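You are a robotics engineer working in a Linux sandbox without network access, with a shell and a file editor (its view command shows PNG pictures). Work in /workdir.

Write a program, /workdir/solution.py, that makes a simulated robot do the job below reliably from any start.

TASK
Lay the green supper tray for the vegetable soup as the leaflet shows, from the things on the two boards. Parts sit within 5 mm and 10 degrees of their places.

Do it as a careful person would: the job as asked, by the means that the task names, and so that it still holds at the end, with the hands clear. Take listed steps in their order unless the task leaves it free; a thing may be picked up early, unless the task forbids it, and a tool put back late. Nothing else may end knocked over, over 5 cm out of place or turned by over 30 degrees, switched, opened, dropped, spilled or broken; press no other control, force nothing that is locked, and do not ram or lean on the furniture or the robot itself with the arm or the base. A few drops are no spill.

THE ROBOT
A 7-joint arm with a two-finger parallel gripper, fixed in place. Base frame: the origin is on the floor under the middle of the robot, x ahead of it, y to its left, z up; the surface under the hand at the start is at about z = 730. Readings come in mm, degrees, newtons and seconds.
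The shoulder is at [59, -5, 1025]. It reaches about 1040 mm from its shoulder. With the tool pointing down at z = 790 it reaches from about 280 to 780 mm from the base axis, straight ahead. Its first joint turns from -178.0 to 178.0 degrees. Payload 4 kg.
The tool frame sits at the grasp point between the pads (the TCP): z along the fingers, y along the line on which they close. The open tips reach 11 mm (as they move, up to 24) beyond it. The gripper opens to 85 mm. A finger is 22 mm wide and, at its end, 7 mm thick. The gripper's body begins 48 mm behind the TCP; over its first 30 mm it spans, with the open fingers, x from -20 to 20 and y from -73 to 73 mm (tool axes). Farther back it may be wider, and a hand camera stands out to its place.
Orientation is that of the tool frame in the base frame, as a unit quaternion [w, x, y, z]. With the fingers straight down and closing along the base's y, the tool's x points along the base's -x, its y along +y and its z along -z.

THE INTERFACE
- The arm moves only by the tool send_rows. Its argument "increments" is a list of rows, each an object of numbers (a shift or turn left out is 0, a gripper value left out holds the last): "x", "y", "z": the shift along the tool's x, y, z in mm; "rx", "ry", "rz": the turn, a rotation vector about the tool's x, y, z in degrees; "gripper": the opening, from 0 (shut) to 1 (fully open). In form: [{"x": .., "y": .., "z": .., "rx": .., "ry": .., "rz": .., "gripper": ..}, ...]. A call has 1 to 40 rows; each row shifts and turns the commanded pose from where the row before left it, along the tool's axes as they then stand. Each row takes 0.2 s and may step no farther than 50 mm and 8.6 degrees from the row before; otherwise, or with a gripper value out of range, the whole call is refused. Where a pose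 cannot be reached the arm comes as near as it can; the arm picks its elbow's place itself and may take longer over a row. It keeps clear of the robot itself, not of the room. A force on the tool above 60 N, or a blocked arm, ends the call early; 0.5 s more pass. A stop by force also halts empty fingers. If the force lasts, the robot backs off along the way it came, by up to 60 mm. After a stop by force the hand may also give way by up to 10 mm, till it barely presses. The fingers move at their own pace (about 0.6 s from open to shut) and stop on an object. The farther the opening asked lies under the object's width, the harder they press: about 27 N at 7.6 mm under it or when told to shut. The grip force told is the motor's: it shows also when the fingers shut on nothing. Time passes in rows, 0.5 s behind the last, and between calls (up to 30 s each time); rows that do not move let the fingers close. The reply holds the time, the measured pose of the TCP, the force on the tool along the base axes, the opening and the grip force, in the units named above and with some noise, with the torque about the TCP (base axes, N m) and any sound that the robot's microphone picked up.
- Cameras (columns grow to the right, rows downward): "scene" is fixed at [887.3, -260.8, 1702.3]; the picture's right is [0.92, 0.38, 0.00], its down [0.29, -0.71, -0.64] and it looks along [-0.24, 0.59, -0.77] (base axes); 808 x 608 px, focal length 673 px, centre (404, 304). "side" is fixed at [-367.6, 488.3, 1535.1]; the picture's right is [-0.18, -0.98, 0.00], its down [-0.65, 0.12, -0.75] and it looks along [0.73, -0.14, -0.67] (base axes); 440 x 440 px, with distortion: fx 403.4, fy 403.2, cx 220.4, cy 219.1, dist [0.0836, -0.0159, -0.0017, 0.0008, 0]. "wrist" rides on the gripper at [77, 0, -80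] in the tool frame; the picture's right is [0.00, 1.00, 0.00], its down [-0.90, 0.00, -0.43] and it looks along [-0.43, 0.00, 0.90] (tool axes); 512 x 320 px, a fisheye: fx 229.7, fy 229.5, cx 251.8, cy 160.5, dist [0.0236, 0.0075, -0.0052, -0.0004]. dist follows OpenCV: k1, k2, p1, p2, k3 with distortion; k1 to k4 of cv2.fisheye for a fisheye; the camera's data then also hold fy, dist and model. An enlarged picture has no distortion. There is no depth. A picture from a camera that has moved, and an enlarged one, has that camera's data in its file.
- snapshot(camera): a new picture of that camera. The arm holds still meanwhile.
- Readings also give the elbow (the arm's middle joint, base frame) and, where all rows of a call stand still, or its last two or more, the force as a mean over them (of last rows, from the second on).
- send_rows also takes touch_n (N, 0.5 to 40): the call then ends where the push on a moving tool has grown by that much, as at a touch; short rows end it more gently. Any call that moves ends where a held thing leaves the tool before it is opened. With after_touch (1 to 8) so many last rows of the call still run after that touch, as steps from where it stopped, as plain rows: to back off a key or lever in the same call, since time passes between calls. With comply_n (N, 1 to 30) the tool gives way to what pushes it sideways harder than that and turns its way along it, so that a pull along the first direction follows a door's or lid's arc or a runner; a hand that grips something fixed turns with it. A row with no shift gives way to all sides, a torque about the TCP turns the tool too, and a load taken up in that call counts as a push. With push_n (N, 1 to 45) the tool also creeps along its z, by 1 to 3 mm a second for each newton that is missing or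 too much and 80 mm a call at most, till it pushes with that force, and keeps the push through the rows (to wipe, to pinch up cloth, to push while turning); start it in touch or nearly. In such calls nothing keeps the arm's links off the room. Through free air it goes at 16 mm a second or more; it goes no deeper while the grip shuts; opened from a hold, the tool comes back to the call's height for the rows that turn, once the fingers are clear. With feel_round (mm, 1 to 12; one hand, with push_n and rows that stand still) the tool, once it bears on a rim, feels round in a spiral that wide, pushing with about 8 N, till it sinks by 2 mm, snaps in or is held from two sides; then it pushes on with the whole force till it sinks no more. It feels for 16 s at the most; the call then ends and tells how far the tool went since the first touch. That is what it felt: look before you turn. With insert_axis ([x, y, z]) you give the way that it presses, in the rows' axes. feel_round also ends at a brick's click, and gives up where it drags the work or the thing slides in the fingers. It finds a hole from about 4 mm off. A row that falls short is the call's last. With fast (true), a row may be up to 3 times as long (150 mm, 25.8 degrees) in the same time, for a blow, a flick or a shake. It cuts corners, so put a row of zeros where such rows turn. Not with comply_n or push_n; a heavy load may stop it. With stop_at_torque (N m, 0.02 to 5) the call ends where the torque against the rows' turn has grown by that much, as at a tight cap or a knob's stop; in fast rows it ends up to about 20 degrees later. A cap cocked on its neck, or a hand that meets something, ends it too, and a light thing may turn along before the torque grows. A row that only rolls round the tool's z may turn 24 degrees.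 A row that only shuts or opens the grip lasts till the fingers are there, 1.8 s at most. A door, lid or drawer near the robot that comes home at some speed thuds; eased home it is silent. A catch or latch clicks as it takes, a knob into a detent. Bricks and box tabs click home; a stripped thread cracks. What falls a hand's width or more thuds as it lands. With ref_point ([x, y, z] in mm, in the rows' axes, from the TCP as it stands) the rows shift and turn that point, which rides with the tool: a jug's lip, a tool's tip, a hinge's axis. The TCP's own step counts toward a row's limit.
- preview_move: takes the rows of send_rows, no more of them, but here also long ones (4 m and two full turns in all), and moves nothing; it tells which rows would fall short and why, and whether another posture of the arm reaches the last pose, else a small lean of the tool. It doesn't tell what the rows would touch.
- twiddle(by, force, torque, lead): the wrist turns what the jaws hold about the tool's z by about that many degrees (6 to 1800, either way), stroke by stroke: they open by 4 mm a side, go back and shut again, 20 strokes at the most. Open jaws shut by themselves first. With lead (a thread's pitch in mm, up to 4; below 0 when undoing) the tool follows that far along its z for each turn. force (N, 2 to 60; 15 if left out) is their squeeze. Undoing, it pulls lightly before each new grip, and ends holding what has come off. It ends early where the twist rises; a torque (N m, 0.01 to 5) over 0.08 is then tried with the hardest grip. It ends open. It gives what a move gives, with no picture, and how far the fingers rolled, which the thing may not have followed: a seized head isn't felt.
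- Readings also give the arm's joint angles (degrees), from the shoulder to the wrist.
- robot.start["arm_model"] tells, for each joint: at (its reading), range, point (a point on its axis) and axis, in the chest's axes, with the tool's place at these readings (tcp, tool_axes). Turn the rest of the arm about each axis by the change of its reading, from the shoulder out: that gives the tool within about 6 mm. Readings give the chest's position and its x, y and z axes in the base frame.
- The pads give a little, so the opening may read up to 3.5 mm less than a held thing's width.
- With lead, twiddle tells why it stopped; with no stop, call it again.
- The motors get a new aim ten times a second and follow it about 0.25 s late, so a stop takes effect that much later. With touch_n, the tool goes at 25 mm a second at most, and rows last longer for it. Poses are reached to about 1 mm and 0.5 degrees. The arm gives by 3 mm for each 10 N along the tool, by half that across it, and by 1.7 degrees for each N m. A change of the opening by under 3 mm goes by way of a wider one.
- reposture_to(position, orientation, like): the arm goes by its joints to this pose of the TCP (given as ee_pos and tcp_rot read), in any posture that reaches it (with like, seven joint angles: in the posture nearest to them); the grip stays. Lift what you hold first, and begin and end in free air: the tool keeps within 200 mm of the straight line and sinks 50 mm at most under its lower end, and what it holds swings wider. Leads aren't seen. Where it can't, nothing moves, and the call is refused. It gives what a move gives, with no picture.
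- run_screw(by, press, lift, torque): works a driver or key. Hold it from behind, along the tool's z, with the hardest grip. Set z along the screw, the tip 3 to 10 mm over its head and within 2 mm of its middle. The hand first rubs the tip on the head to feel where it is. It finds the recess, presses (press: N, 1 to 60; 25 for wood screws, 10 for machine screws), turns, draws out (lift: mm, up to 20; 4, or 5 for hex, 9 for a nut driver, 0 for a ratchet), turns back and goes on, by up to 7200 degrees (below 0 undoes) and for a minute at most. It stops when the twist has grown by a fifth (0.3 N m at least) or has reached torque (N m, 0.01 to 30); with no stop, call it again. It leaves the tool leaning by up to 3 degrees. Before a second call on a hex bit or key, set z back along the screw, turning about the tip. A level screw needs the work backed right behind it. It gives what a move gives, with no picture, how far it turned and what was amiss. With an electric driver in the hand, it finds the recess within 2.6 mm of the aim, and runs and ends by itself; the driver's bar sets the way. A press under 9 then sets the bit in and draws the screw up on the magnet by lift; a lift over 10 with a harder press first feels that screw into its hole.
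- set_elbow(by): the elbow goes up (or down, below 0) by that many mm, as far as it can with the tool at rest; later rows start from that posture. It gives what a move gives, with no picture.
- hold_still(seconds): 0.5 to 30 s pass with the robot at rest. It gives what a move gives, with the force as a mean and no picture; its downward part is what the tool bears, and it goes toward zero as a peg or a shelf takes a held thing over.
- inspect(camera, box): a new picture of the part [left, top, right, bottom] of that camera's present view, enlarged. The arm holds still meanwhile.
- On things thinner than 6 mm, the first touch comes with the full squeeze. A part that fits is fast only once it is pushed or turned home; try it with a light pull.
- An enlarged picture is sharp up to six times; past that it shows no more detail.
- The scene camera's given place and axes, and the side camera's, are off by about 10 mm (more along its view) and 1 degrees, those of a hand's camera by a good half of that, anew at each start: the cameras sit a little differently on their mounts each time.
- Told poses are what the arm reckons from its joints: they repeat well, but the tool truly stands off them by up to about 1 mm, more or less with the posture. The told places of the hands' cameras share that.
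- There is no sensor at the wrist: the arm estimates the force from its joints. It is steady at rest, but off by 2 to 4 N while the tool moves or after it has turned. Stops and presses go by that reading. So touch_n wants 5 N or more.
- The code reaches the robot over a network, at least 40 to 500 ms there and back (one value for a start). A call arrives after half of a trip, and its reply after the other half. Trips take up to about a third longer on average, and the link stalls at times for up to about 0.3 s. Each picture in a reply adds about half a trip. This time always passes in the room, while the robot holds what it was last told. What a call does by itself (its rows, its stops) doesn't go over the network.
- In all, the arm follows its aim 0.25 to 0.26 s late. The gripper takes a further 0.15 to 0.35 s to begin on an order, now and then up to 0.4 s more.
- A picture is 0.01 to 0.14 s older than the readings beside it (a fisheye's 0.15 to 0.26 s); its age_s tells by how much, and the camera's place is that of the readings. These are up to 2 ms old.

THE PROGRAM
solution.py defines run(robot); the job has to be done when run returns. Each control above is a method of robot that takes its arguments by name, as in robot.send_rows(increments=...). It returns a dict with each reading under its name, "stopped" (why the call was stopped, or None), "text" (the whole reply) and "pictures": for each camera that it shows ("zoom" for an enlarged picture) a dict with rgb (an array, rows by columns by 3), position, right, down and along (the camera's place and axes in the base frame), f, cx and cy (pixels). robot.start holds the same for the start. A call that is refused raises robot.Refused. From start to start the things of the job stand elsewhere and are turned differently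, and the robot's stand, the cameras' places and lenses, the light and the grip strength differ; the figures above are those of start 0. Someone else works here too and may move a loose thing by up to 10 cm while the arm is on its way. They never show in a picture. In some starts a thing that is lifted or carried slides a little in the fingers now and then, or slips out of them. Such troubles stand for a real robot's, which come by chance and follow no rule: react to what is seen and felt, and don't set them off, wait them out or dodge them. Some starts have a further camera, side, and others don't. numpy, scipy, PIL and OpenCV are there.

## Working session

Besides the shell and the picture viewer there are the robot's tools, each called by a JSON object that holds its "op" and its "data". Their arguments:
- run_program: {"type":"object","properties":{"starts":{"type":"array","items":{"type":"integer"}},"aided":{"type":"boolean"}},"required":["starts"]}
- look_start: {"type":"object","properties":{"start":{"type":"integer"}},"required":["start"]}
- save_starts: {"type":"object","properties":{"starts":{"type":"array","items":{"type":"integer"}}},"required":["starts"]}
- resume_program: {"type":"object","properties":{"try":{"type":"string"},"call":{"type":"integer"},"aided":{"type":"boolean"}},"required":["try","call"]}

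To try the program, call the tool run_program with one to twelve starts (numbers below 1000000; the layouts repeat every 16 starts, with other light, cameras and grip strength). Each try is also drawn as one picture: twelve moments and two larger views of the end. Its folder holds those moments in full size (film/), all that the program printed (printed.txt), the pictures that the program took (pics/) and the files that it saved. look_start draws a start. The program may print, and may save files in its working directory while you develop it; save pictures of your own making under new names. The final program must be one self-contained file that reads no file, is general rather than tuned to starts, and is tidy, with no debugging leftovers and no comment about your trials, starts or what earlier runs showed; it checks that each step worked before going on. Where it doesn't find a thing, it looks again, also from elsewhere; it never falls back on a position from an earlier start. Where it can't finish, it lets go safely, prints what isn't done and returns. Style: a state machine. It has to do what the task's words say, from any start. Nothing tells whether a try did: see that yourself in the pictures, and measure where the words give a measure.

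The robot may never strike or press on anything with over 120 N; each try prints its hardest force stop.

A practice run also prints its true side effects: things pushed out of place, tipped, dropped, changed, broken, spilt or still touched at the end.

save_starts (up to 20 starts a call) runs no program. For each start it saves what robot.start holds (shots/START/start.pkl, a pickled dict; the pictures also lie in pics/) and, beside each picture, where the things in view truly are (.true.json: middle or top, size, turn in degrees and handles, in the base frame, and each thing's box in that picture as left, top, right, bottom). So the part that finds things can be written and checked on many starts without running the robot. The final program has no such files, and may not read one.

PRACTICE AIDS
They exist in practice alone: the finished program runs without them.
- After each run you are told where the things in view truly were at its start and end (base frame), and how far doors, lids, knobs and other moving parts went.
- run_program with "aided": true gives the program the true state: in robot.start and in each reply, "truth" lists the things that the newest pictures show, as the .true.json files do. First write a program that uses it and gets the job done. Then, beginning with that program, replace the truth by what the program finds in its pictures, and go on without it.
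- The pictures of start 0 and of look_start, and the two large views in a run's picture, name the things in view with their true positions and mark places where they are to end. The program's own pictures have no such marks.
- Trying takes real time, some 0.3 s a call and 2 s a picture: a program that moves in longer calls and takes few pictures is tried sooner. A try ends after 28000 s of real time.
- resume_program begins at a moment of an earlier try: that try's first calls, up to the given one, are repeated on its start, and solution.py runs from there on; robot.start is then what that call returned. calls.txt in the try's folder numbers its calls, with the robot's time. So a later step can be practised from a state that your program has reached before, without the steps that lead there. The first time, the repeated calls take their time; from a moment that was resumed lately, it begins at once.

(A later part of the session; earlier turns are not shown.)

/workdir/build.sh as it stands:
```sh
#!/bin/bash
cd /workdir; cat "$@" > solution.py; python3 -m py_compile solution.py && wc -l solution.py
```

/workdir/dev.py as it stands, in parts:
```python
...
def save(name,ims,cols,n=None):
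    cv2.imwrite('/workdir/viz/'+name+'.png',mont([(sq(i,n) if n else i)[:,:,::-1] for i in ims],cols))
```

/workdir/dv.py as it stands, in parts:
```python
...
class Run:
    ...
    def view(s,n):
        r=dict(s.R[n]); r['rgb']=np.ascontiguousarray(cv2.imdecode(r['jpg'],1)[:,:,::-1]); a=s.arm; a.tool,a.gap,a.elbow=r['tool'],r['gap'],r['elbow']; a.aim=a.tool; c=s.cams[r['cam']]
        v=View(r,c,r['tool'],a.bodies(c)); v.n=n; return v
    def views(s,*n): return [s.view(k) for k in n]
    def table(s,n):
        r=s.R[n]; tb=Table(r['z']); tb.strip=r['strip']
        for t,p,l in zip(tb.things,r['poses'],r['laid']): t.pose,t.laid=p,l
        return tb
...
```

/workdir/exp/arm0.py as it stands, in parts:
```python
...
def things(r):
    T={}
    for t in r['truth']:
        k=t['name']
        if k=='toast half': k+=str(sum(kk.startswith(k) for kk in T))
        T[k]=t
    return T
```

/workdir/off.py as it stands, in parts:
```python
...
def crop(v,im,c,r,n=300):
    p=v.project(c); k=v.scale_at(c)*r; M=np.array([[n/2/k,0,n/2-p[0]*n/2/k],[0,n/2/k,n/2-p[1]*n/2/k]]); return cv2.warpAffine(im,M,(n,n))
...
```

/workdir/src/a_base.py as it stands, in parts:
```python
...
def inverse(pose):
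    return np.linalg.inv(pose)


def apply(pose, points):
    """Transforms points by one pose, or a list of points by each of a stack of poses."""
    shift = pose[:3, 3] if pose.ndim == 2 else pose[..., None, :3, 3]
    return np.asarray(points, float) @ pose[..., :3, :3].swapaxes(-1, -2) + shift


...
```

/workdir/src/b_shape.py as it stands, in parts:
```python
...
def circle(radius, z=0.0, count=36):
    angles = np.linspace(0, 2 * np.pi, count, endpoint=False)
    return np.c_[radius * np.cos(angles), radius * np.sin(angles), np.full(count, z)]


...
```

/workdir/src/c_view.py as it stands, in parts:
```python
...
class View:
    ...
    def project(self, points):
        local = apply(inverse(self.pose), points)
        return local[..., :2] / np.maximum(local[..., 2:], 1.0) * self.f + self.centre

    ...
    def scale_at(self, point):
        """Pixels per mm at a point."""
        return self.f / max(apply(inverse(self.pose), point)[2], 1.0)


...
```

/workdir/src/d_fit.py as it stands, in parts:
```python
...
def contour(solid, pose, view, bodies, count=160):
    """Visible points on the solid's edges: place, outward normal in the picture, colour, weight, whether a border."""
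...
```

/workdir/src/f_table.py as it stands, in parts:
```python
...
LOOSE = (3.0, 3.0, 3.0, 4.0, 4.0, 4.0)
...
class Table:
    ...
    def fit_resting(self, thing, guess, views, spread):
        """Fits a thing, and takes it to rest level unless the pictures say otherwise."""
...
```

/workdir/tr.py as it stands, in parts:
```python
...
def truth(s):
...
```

View /workdir/runs/019_start45/film.png

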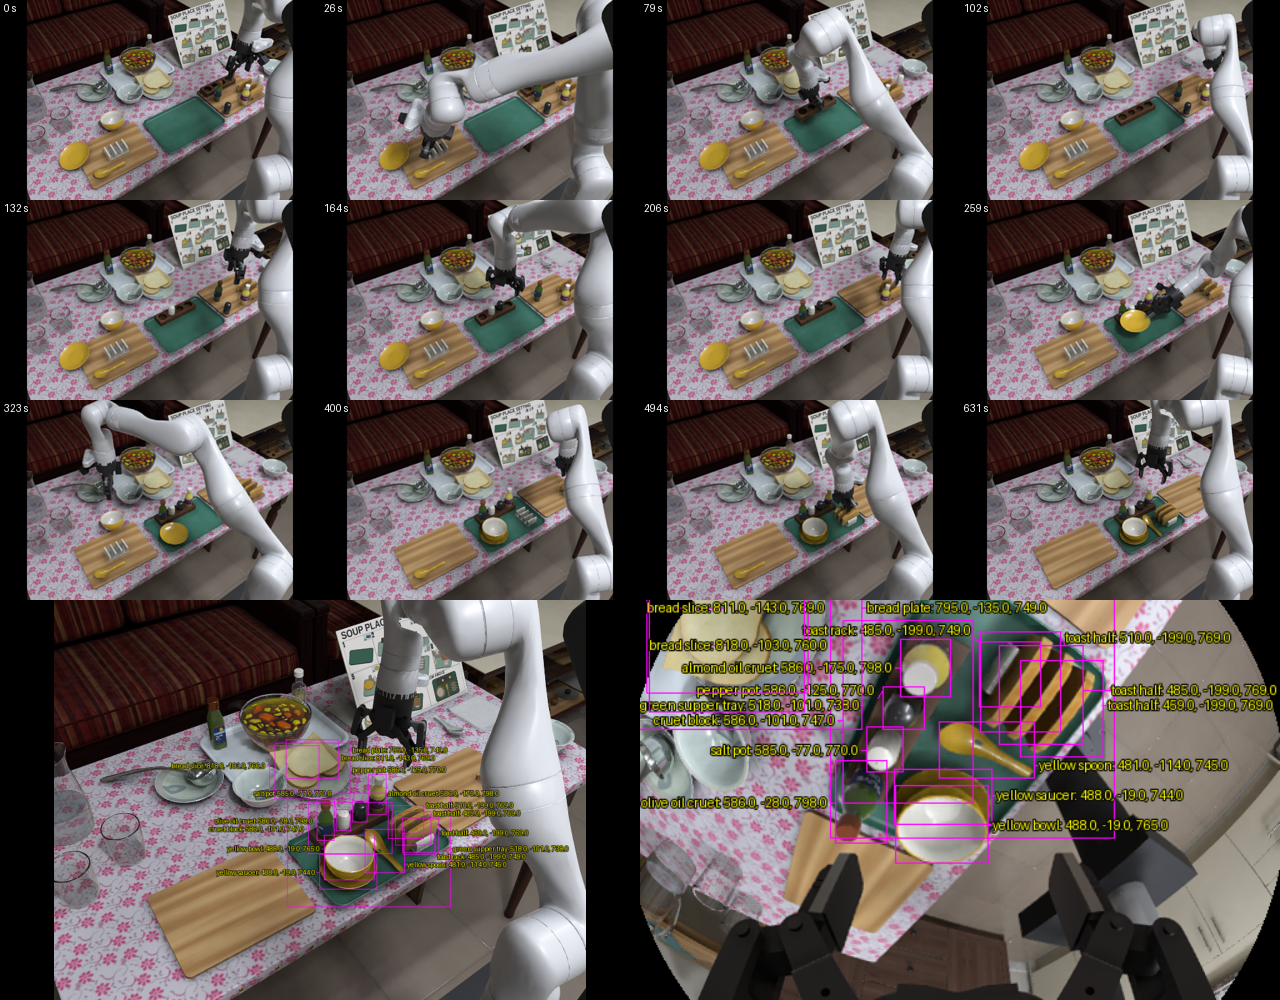

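View /workdir/viz/plan.png

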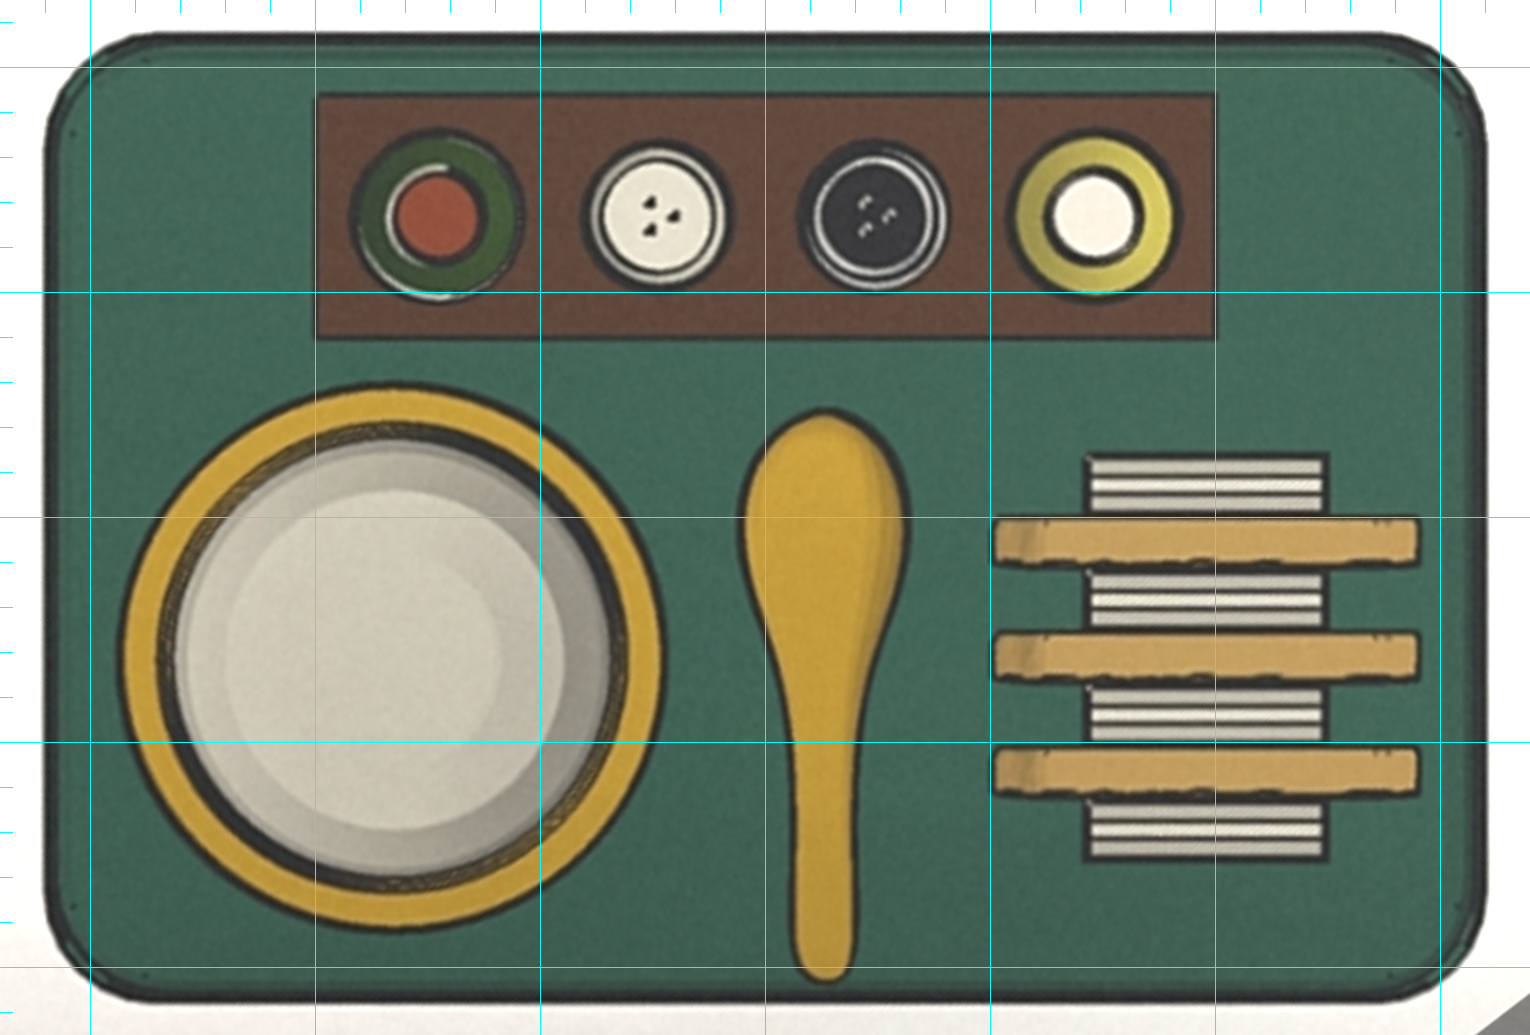

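View /workdir/viz/leaf.png

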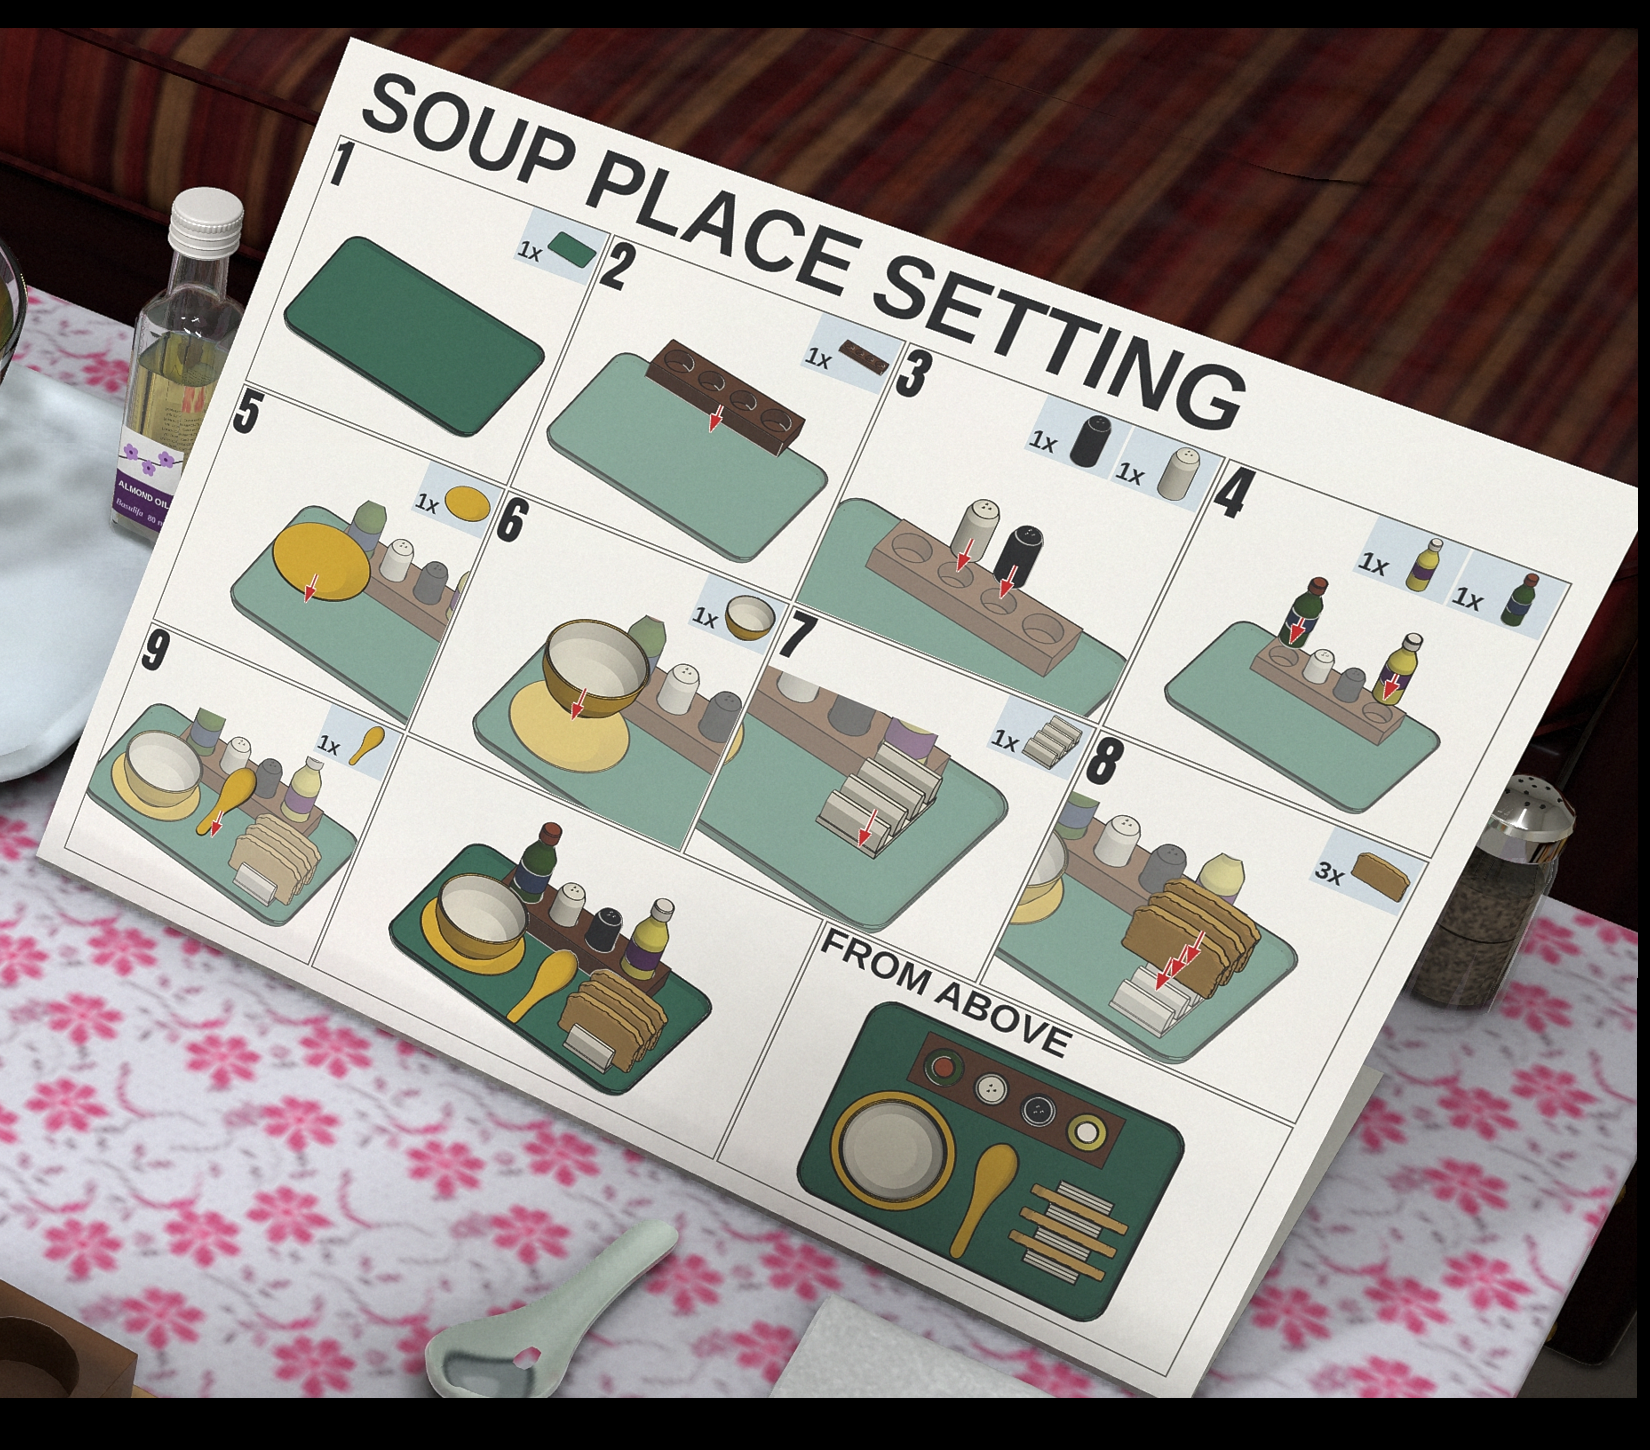

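```bash
cd /workdir && ls *.py exp; python3 -c "
import tr
T=tr.truth(0)
for k,v in T.items(): print(k,v['size'],v['foot_top_z'])"; grep -l "plan.png" *.py
```

```text
a.py
cal_test.py
col1.py
col2.py
det1.py
det2.py
det3.py
det4.py
dev.py
dv.py
e1.py
e2.py
e3.py
e4.py
e5.py
e6.py
ed.py
ev2.py
ev3.py
fin.py
hand_meas.py
hold_eval.py
meas.py
merit.py
mont.py
off.py
plan.py
plan1.py
rng.py
sf1.py
sf2.py
sf3.py
shapefit.py
solution.py
sub.py
t1.py
t2.py
t3.py
t4.py
tr.py

exp:
arm0.py
collect.py
d_fit0.py
devtail.py
drop.py
hand.py
mech.py
survey.py
toastdrop.py
green supper tray [320.0, 215.0, 16.0] [730.0, 746.0]
cruet block [200.0, 54.0, 26.0] [739.0, 765.0]
olive oil cruet [36.0, 36.0, 116.0] [739.0, 855.0]
salt pot [31.0, 31.0, 61.0] [730.0, 791.0]
pepper pot [31.0, 31.0, 61.0] [730.0, 791.0]
almond oil cruet [36.0, 36.0, 116.0] [739.0, 855.0]
yellow saucer [122.0, 122.0, 20.0] [739.0, 759.0]
yellow bowl [104.0, 104.0, 54.0] [739.0, 793.0]
toast rack [54.0, 90.0, 31.0] [739.0, 770.0]
toast half0 [96.0, 11.0, 58.0] [739.0, 797.0]
toast half1 [96.0, 11.0, 58.0] [739.0, 797.0]
toast half2 [96.0, 11.0, 58.0] [739.0, 797.0]
yellow spoon [125.0, 32.0, 38.0] [708.0, 792.0]
beech board0 [280.0, 215.0, 25.0] [730.0, 755.0]
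plan.py
```

```bash
cd /workdir && cat > t2.py <<'EOF'
from dv import *
ims=[]
for d in ['019_start51','019_start46','019_start47']:
    r=Run(d); tb=r.table(-1); p=tb.things[14]
    ns=[i for i,x in enumerate(r.R) if x['state'] in('review','verify') and x['part']==14 and x['cam']=='wrist']
    s=tb.fit_resting(p,p.pose,r.views(*ns),LOOSE)
    print(d,(inverse(p.seat)@s.pose)[:3,3])
    for n in ns[:4]:
        v=r.view(n); c=apply(p.seat,p.solid.centre); k=3
        big=crop(v,v.rgb,c,75,600); pp=v.project(c); sc=300/(v.scale_at(c)*75)
        for q in v.project(contour(p.solid,s.pose,v,[],120)[0]): cv2.circle(big,tuple(np.round((q-pp)*sc+300).astype(int)),1,(0,0,255),-1)
        ims.append(big)
save('t',ims,4,480)
EOF
python3 t2.py
```

```text
019_start51 [-1.  -0.4  0.8]
019_start46 [-1.   0.6  0.6]
019_start47 [-0.6 -0.2  0.5]
```

View /workdir/viz/t.png

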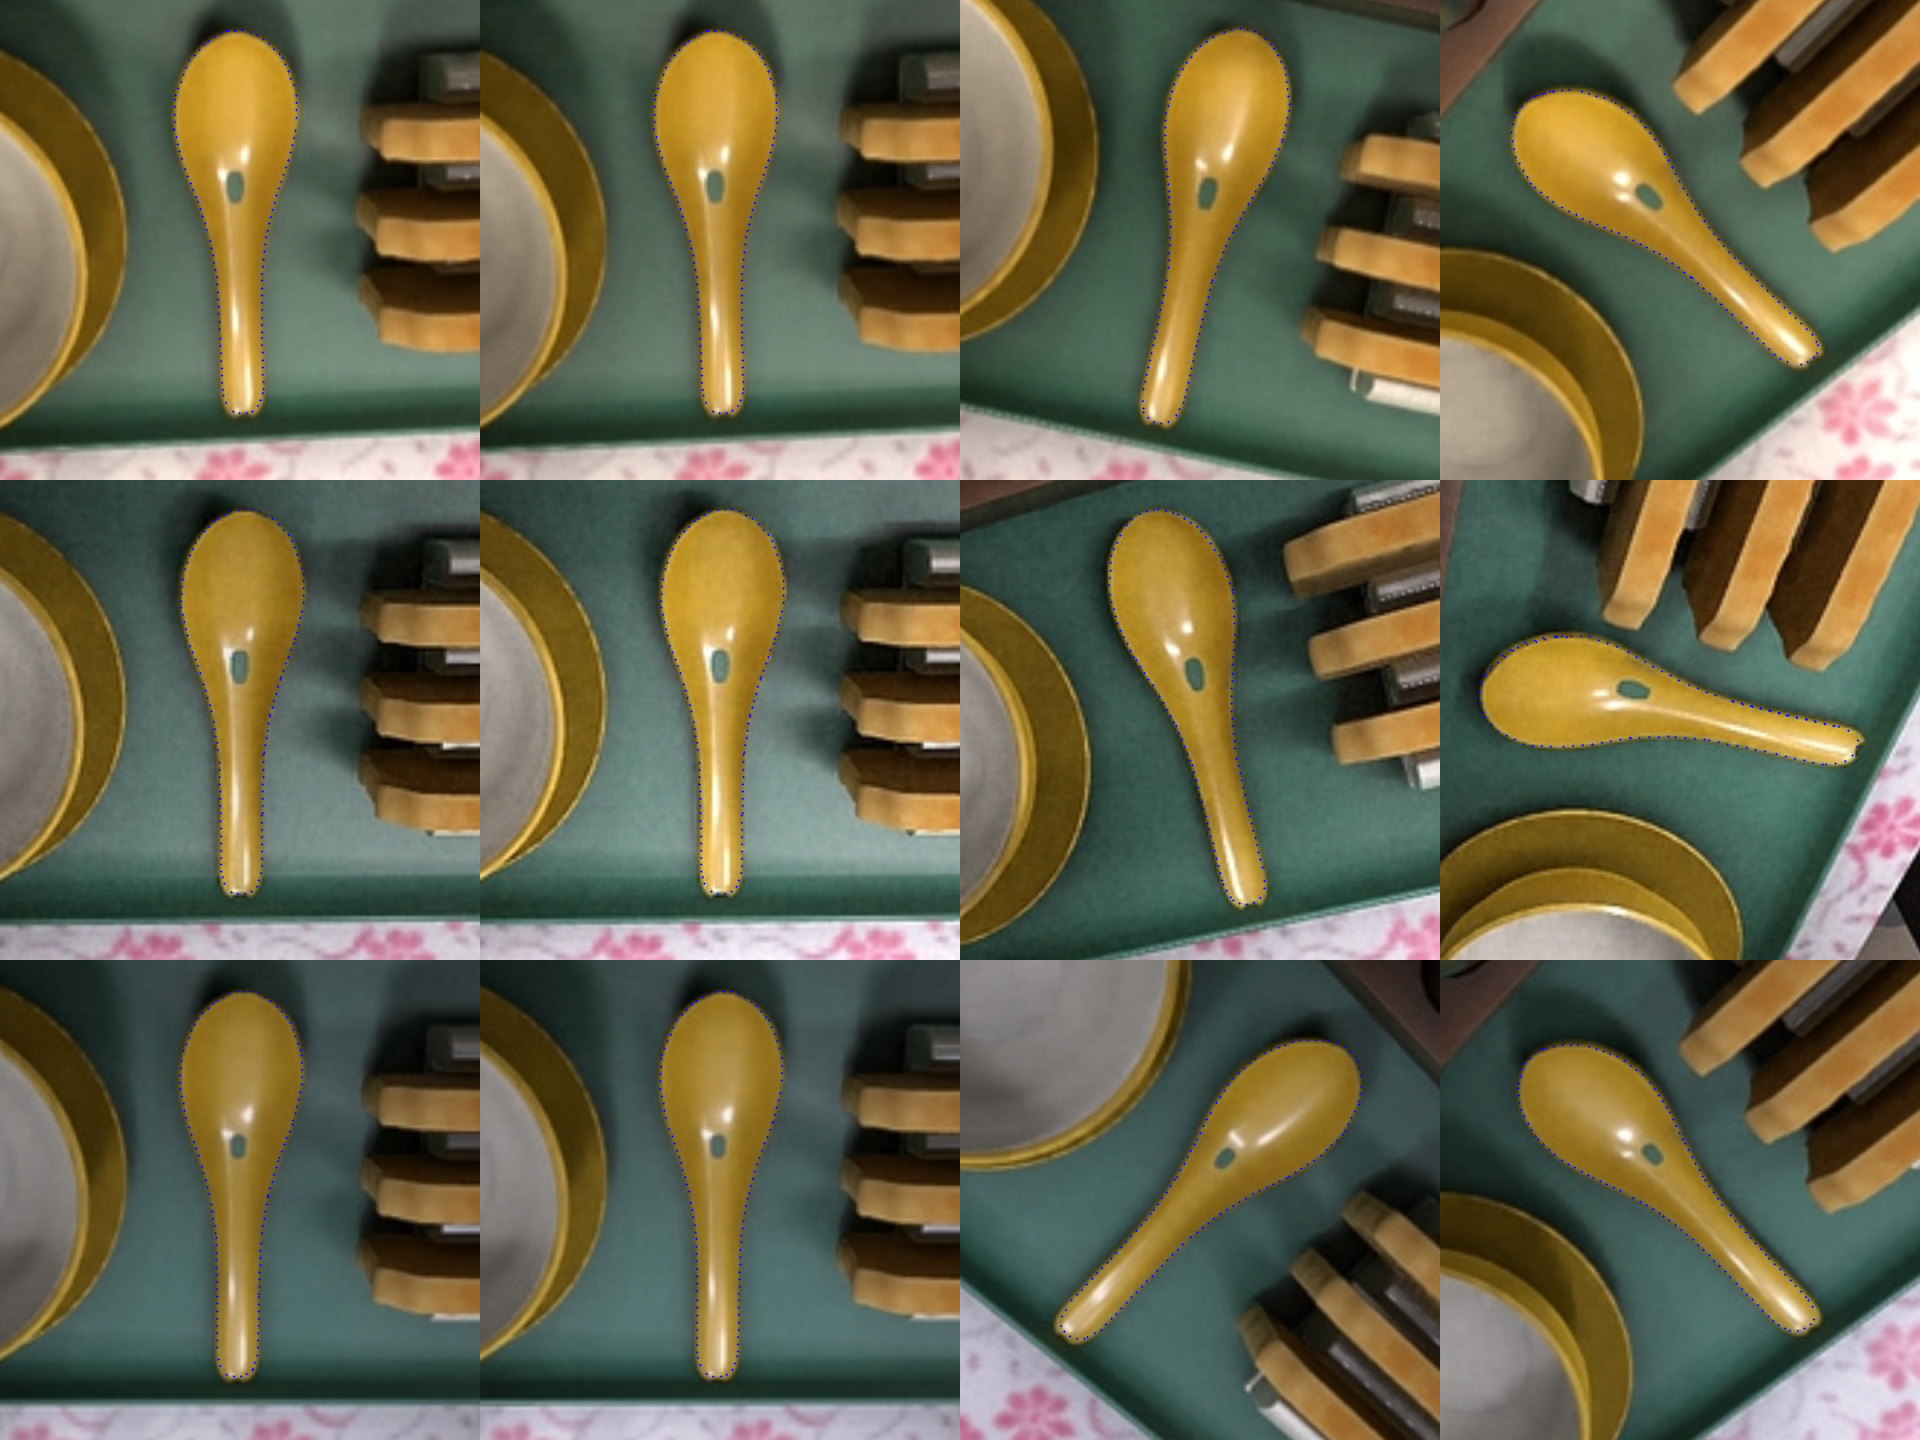

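```bash
cd /workdir && cat b.sh && wc -l src/*.py && ls
```

```text
#!/bin/bash
cd /workdir; ./build.sh src/[a-j]_*.py "$@"
  107 src/a_base.py
  149 src/b_shape.py
  231 src/c_view.py
  203 src/d_fit.py
  186 src/e_models.py
  227 src/f_table.py
  128 src/g_arm.py
   54 src/h_eyes.py
  122 src/i_plan.py
  358 src/j_job.py
 1765 total
__pycache__
a.py
b.sh
build.sh
cal_test.py
col1.py
col2.py
det1.py
det2.py
det3.py
det4.py
dev.py
dv.py
e1.py
e2.py
e3.py
e4.py
e5.py
e6.py
ed.py
ends.txt
ev2.py
ev3.py
exp
fin.py
hand_meas.py
hold_eval.py
lg.sh
meas.py
merit.py
mont.py
off.py
pics
plan.py
plan1.py
rng.py
runs
sf1.py
sf2.py
sf3.py
shapefit.py
shots
solution.py
src
src_bak_0400
start0
sub.py
t1.py
t2.py
t3.py
t4.py
tr.py
viz
```

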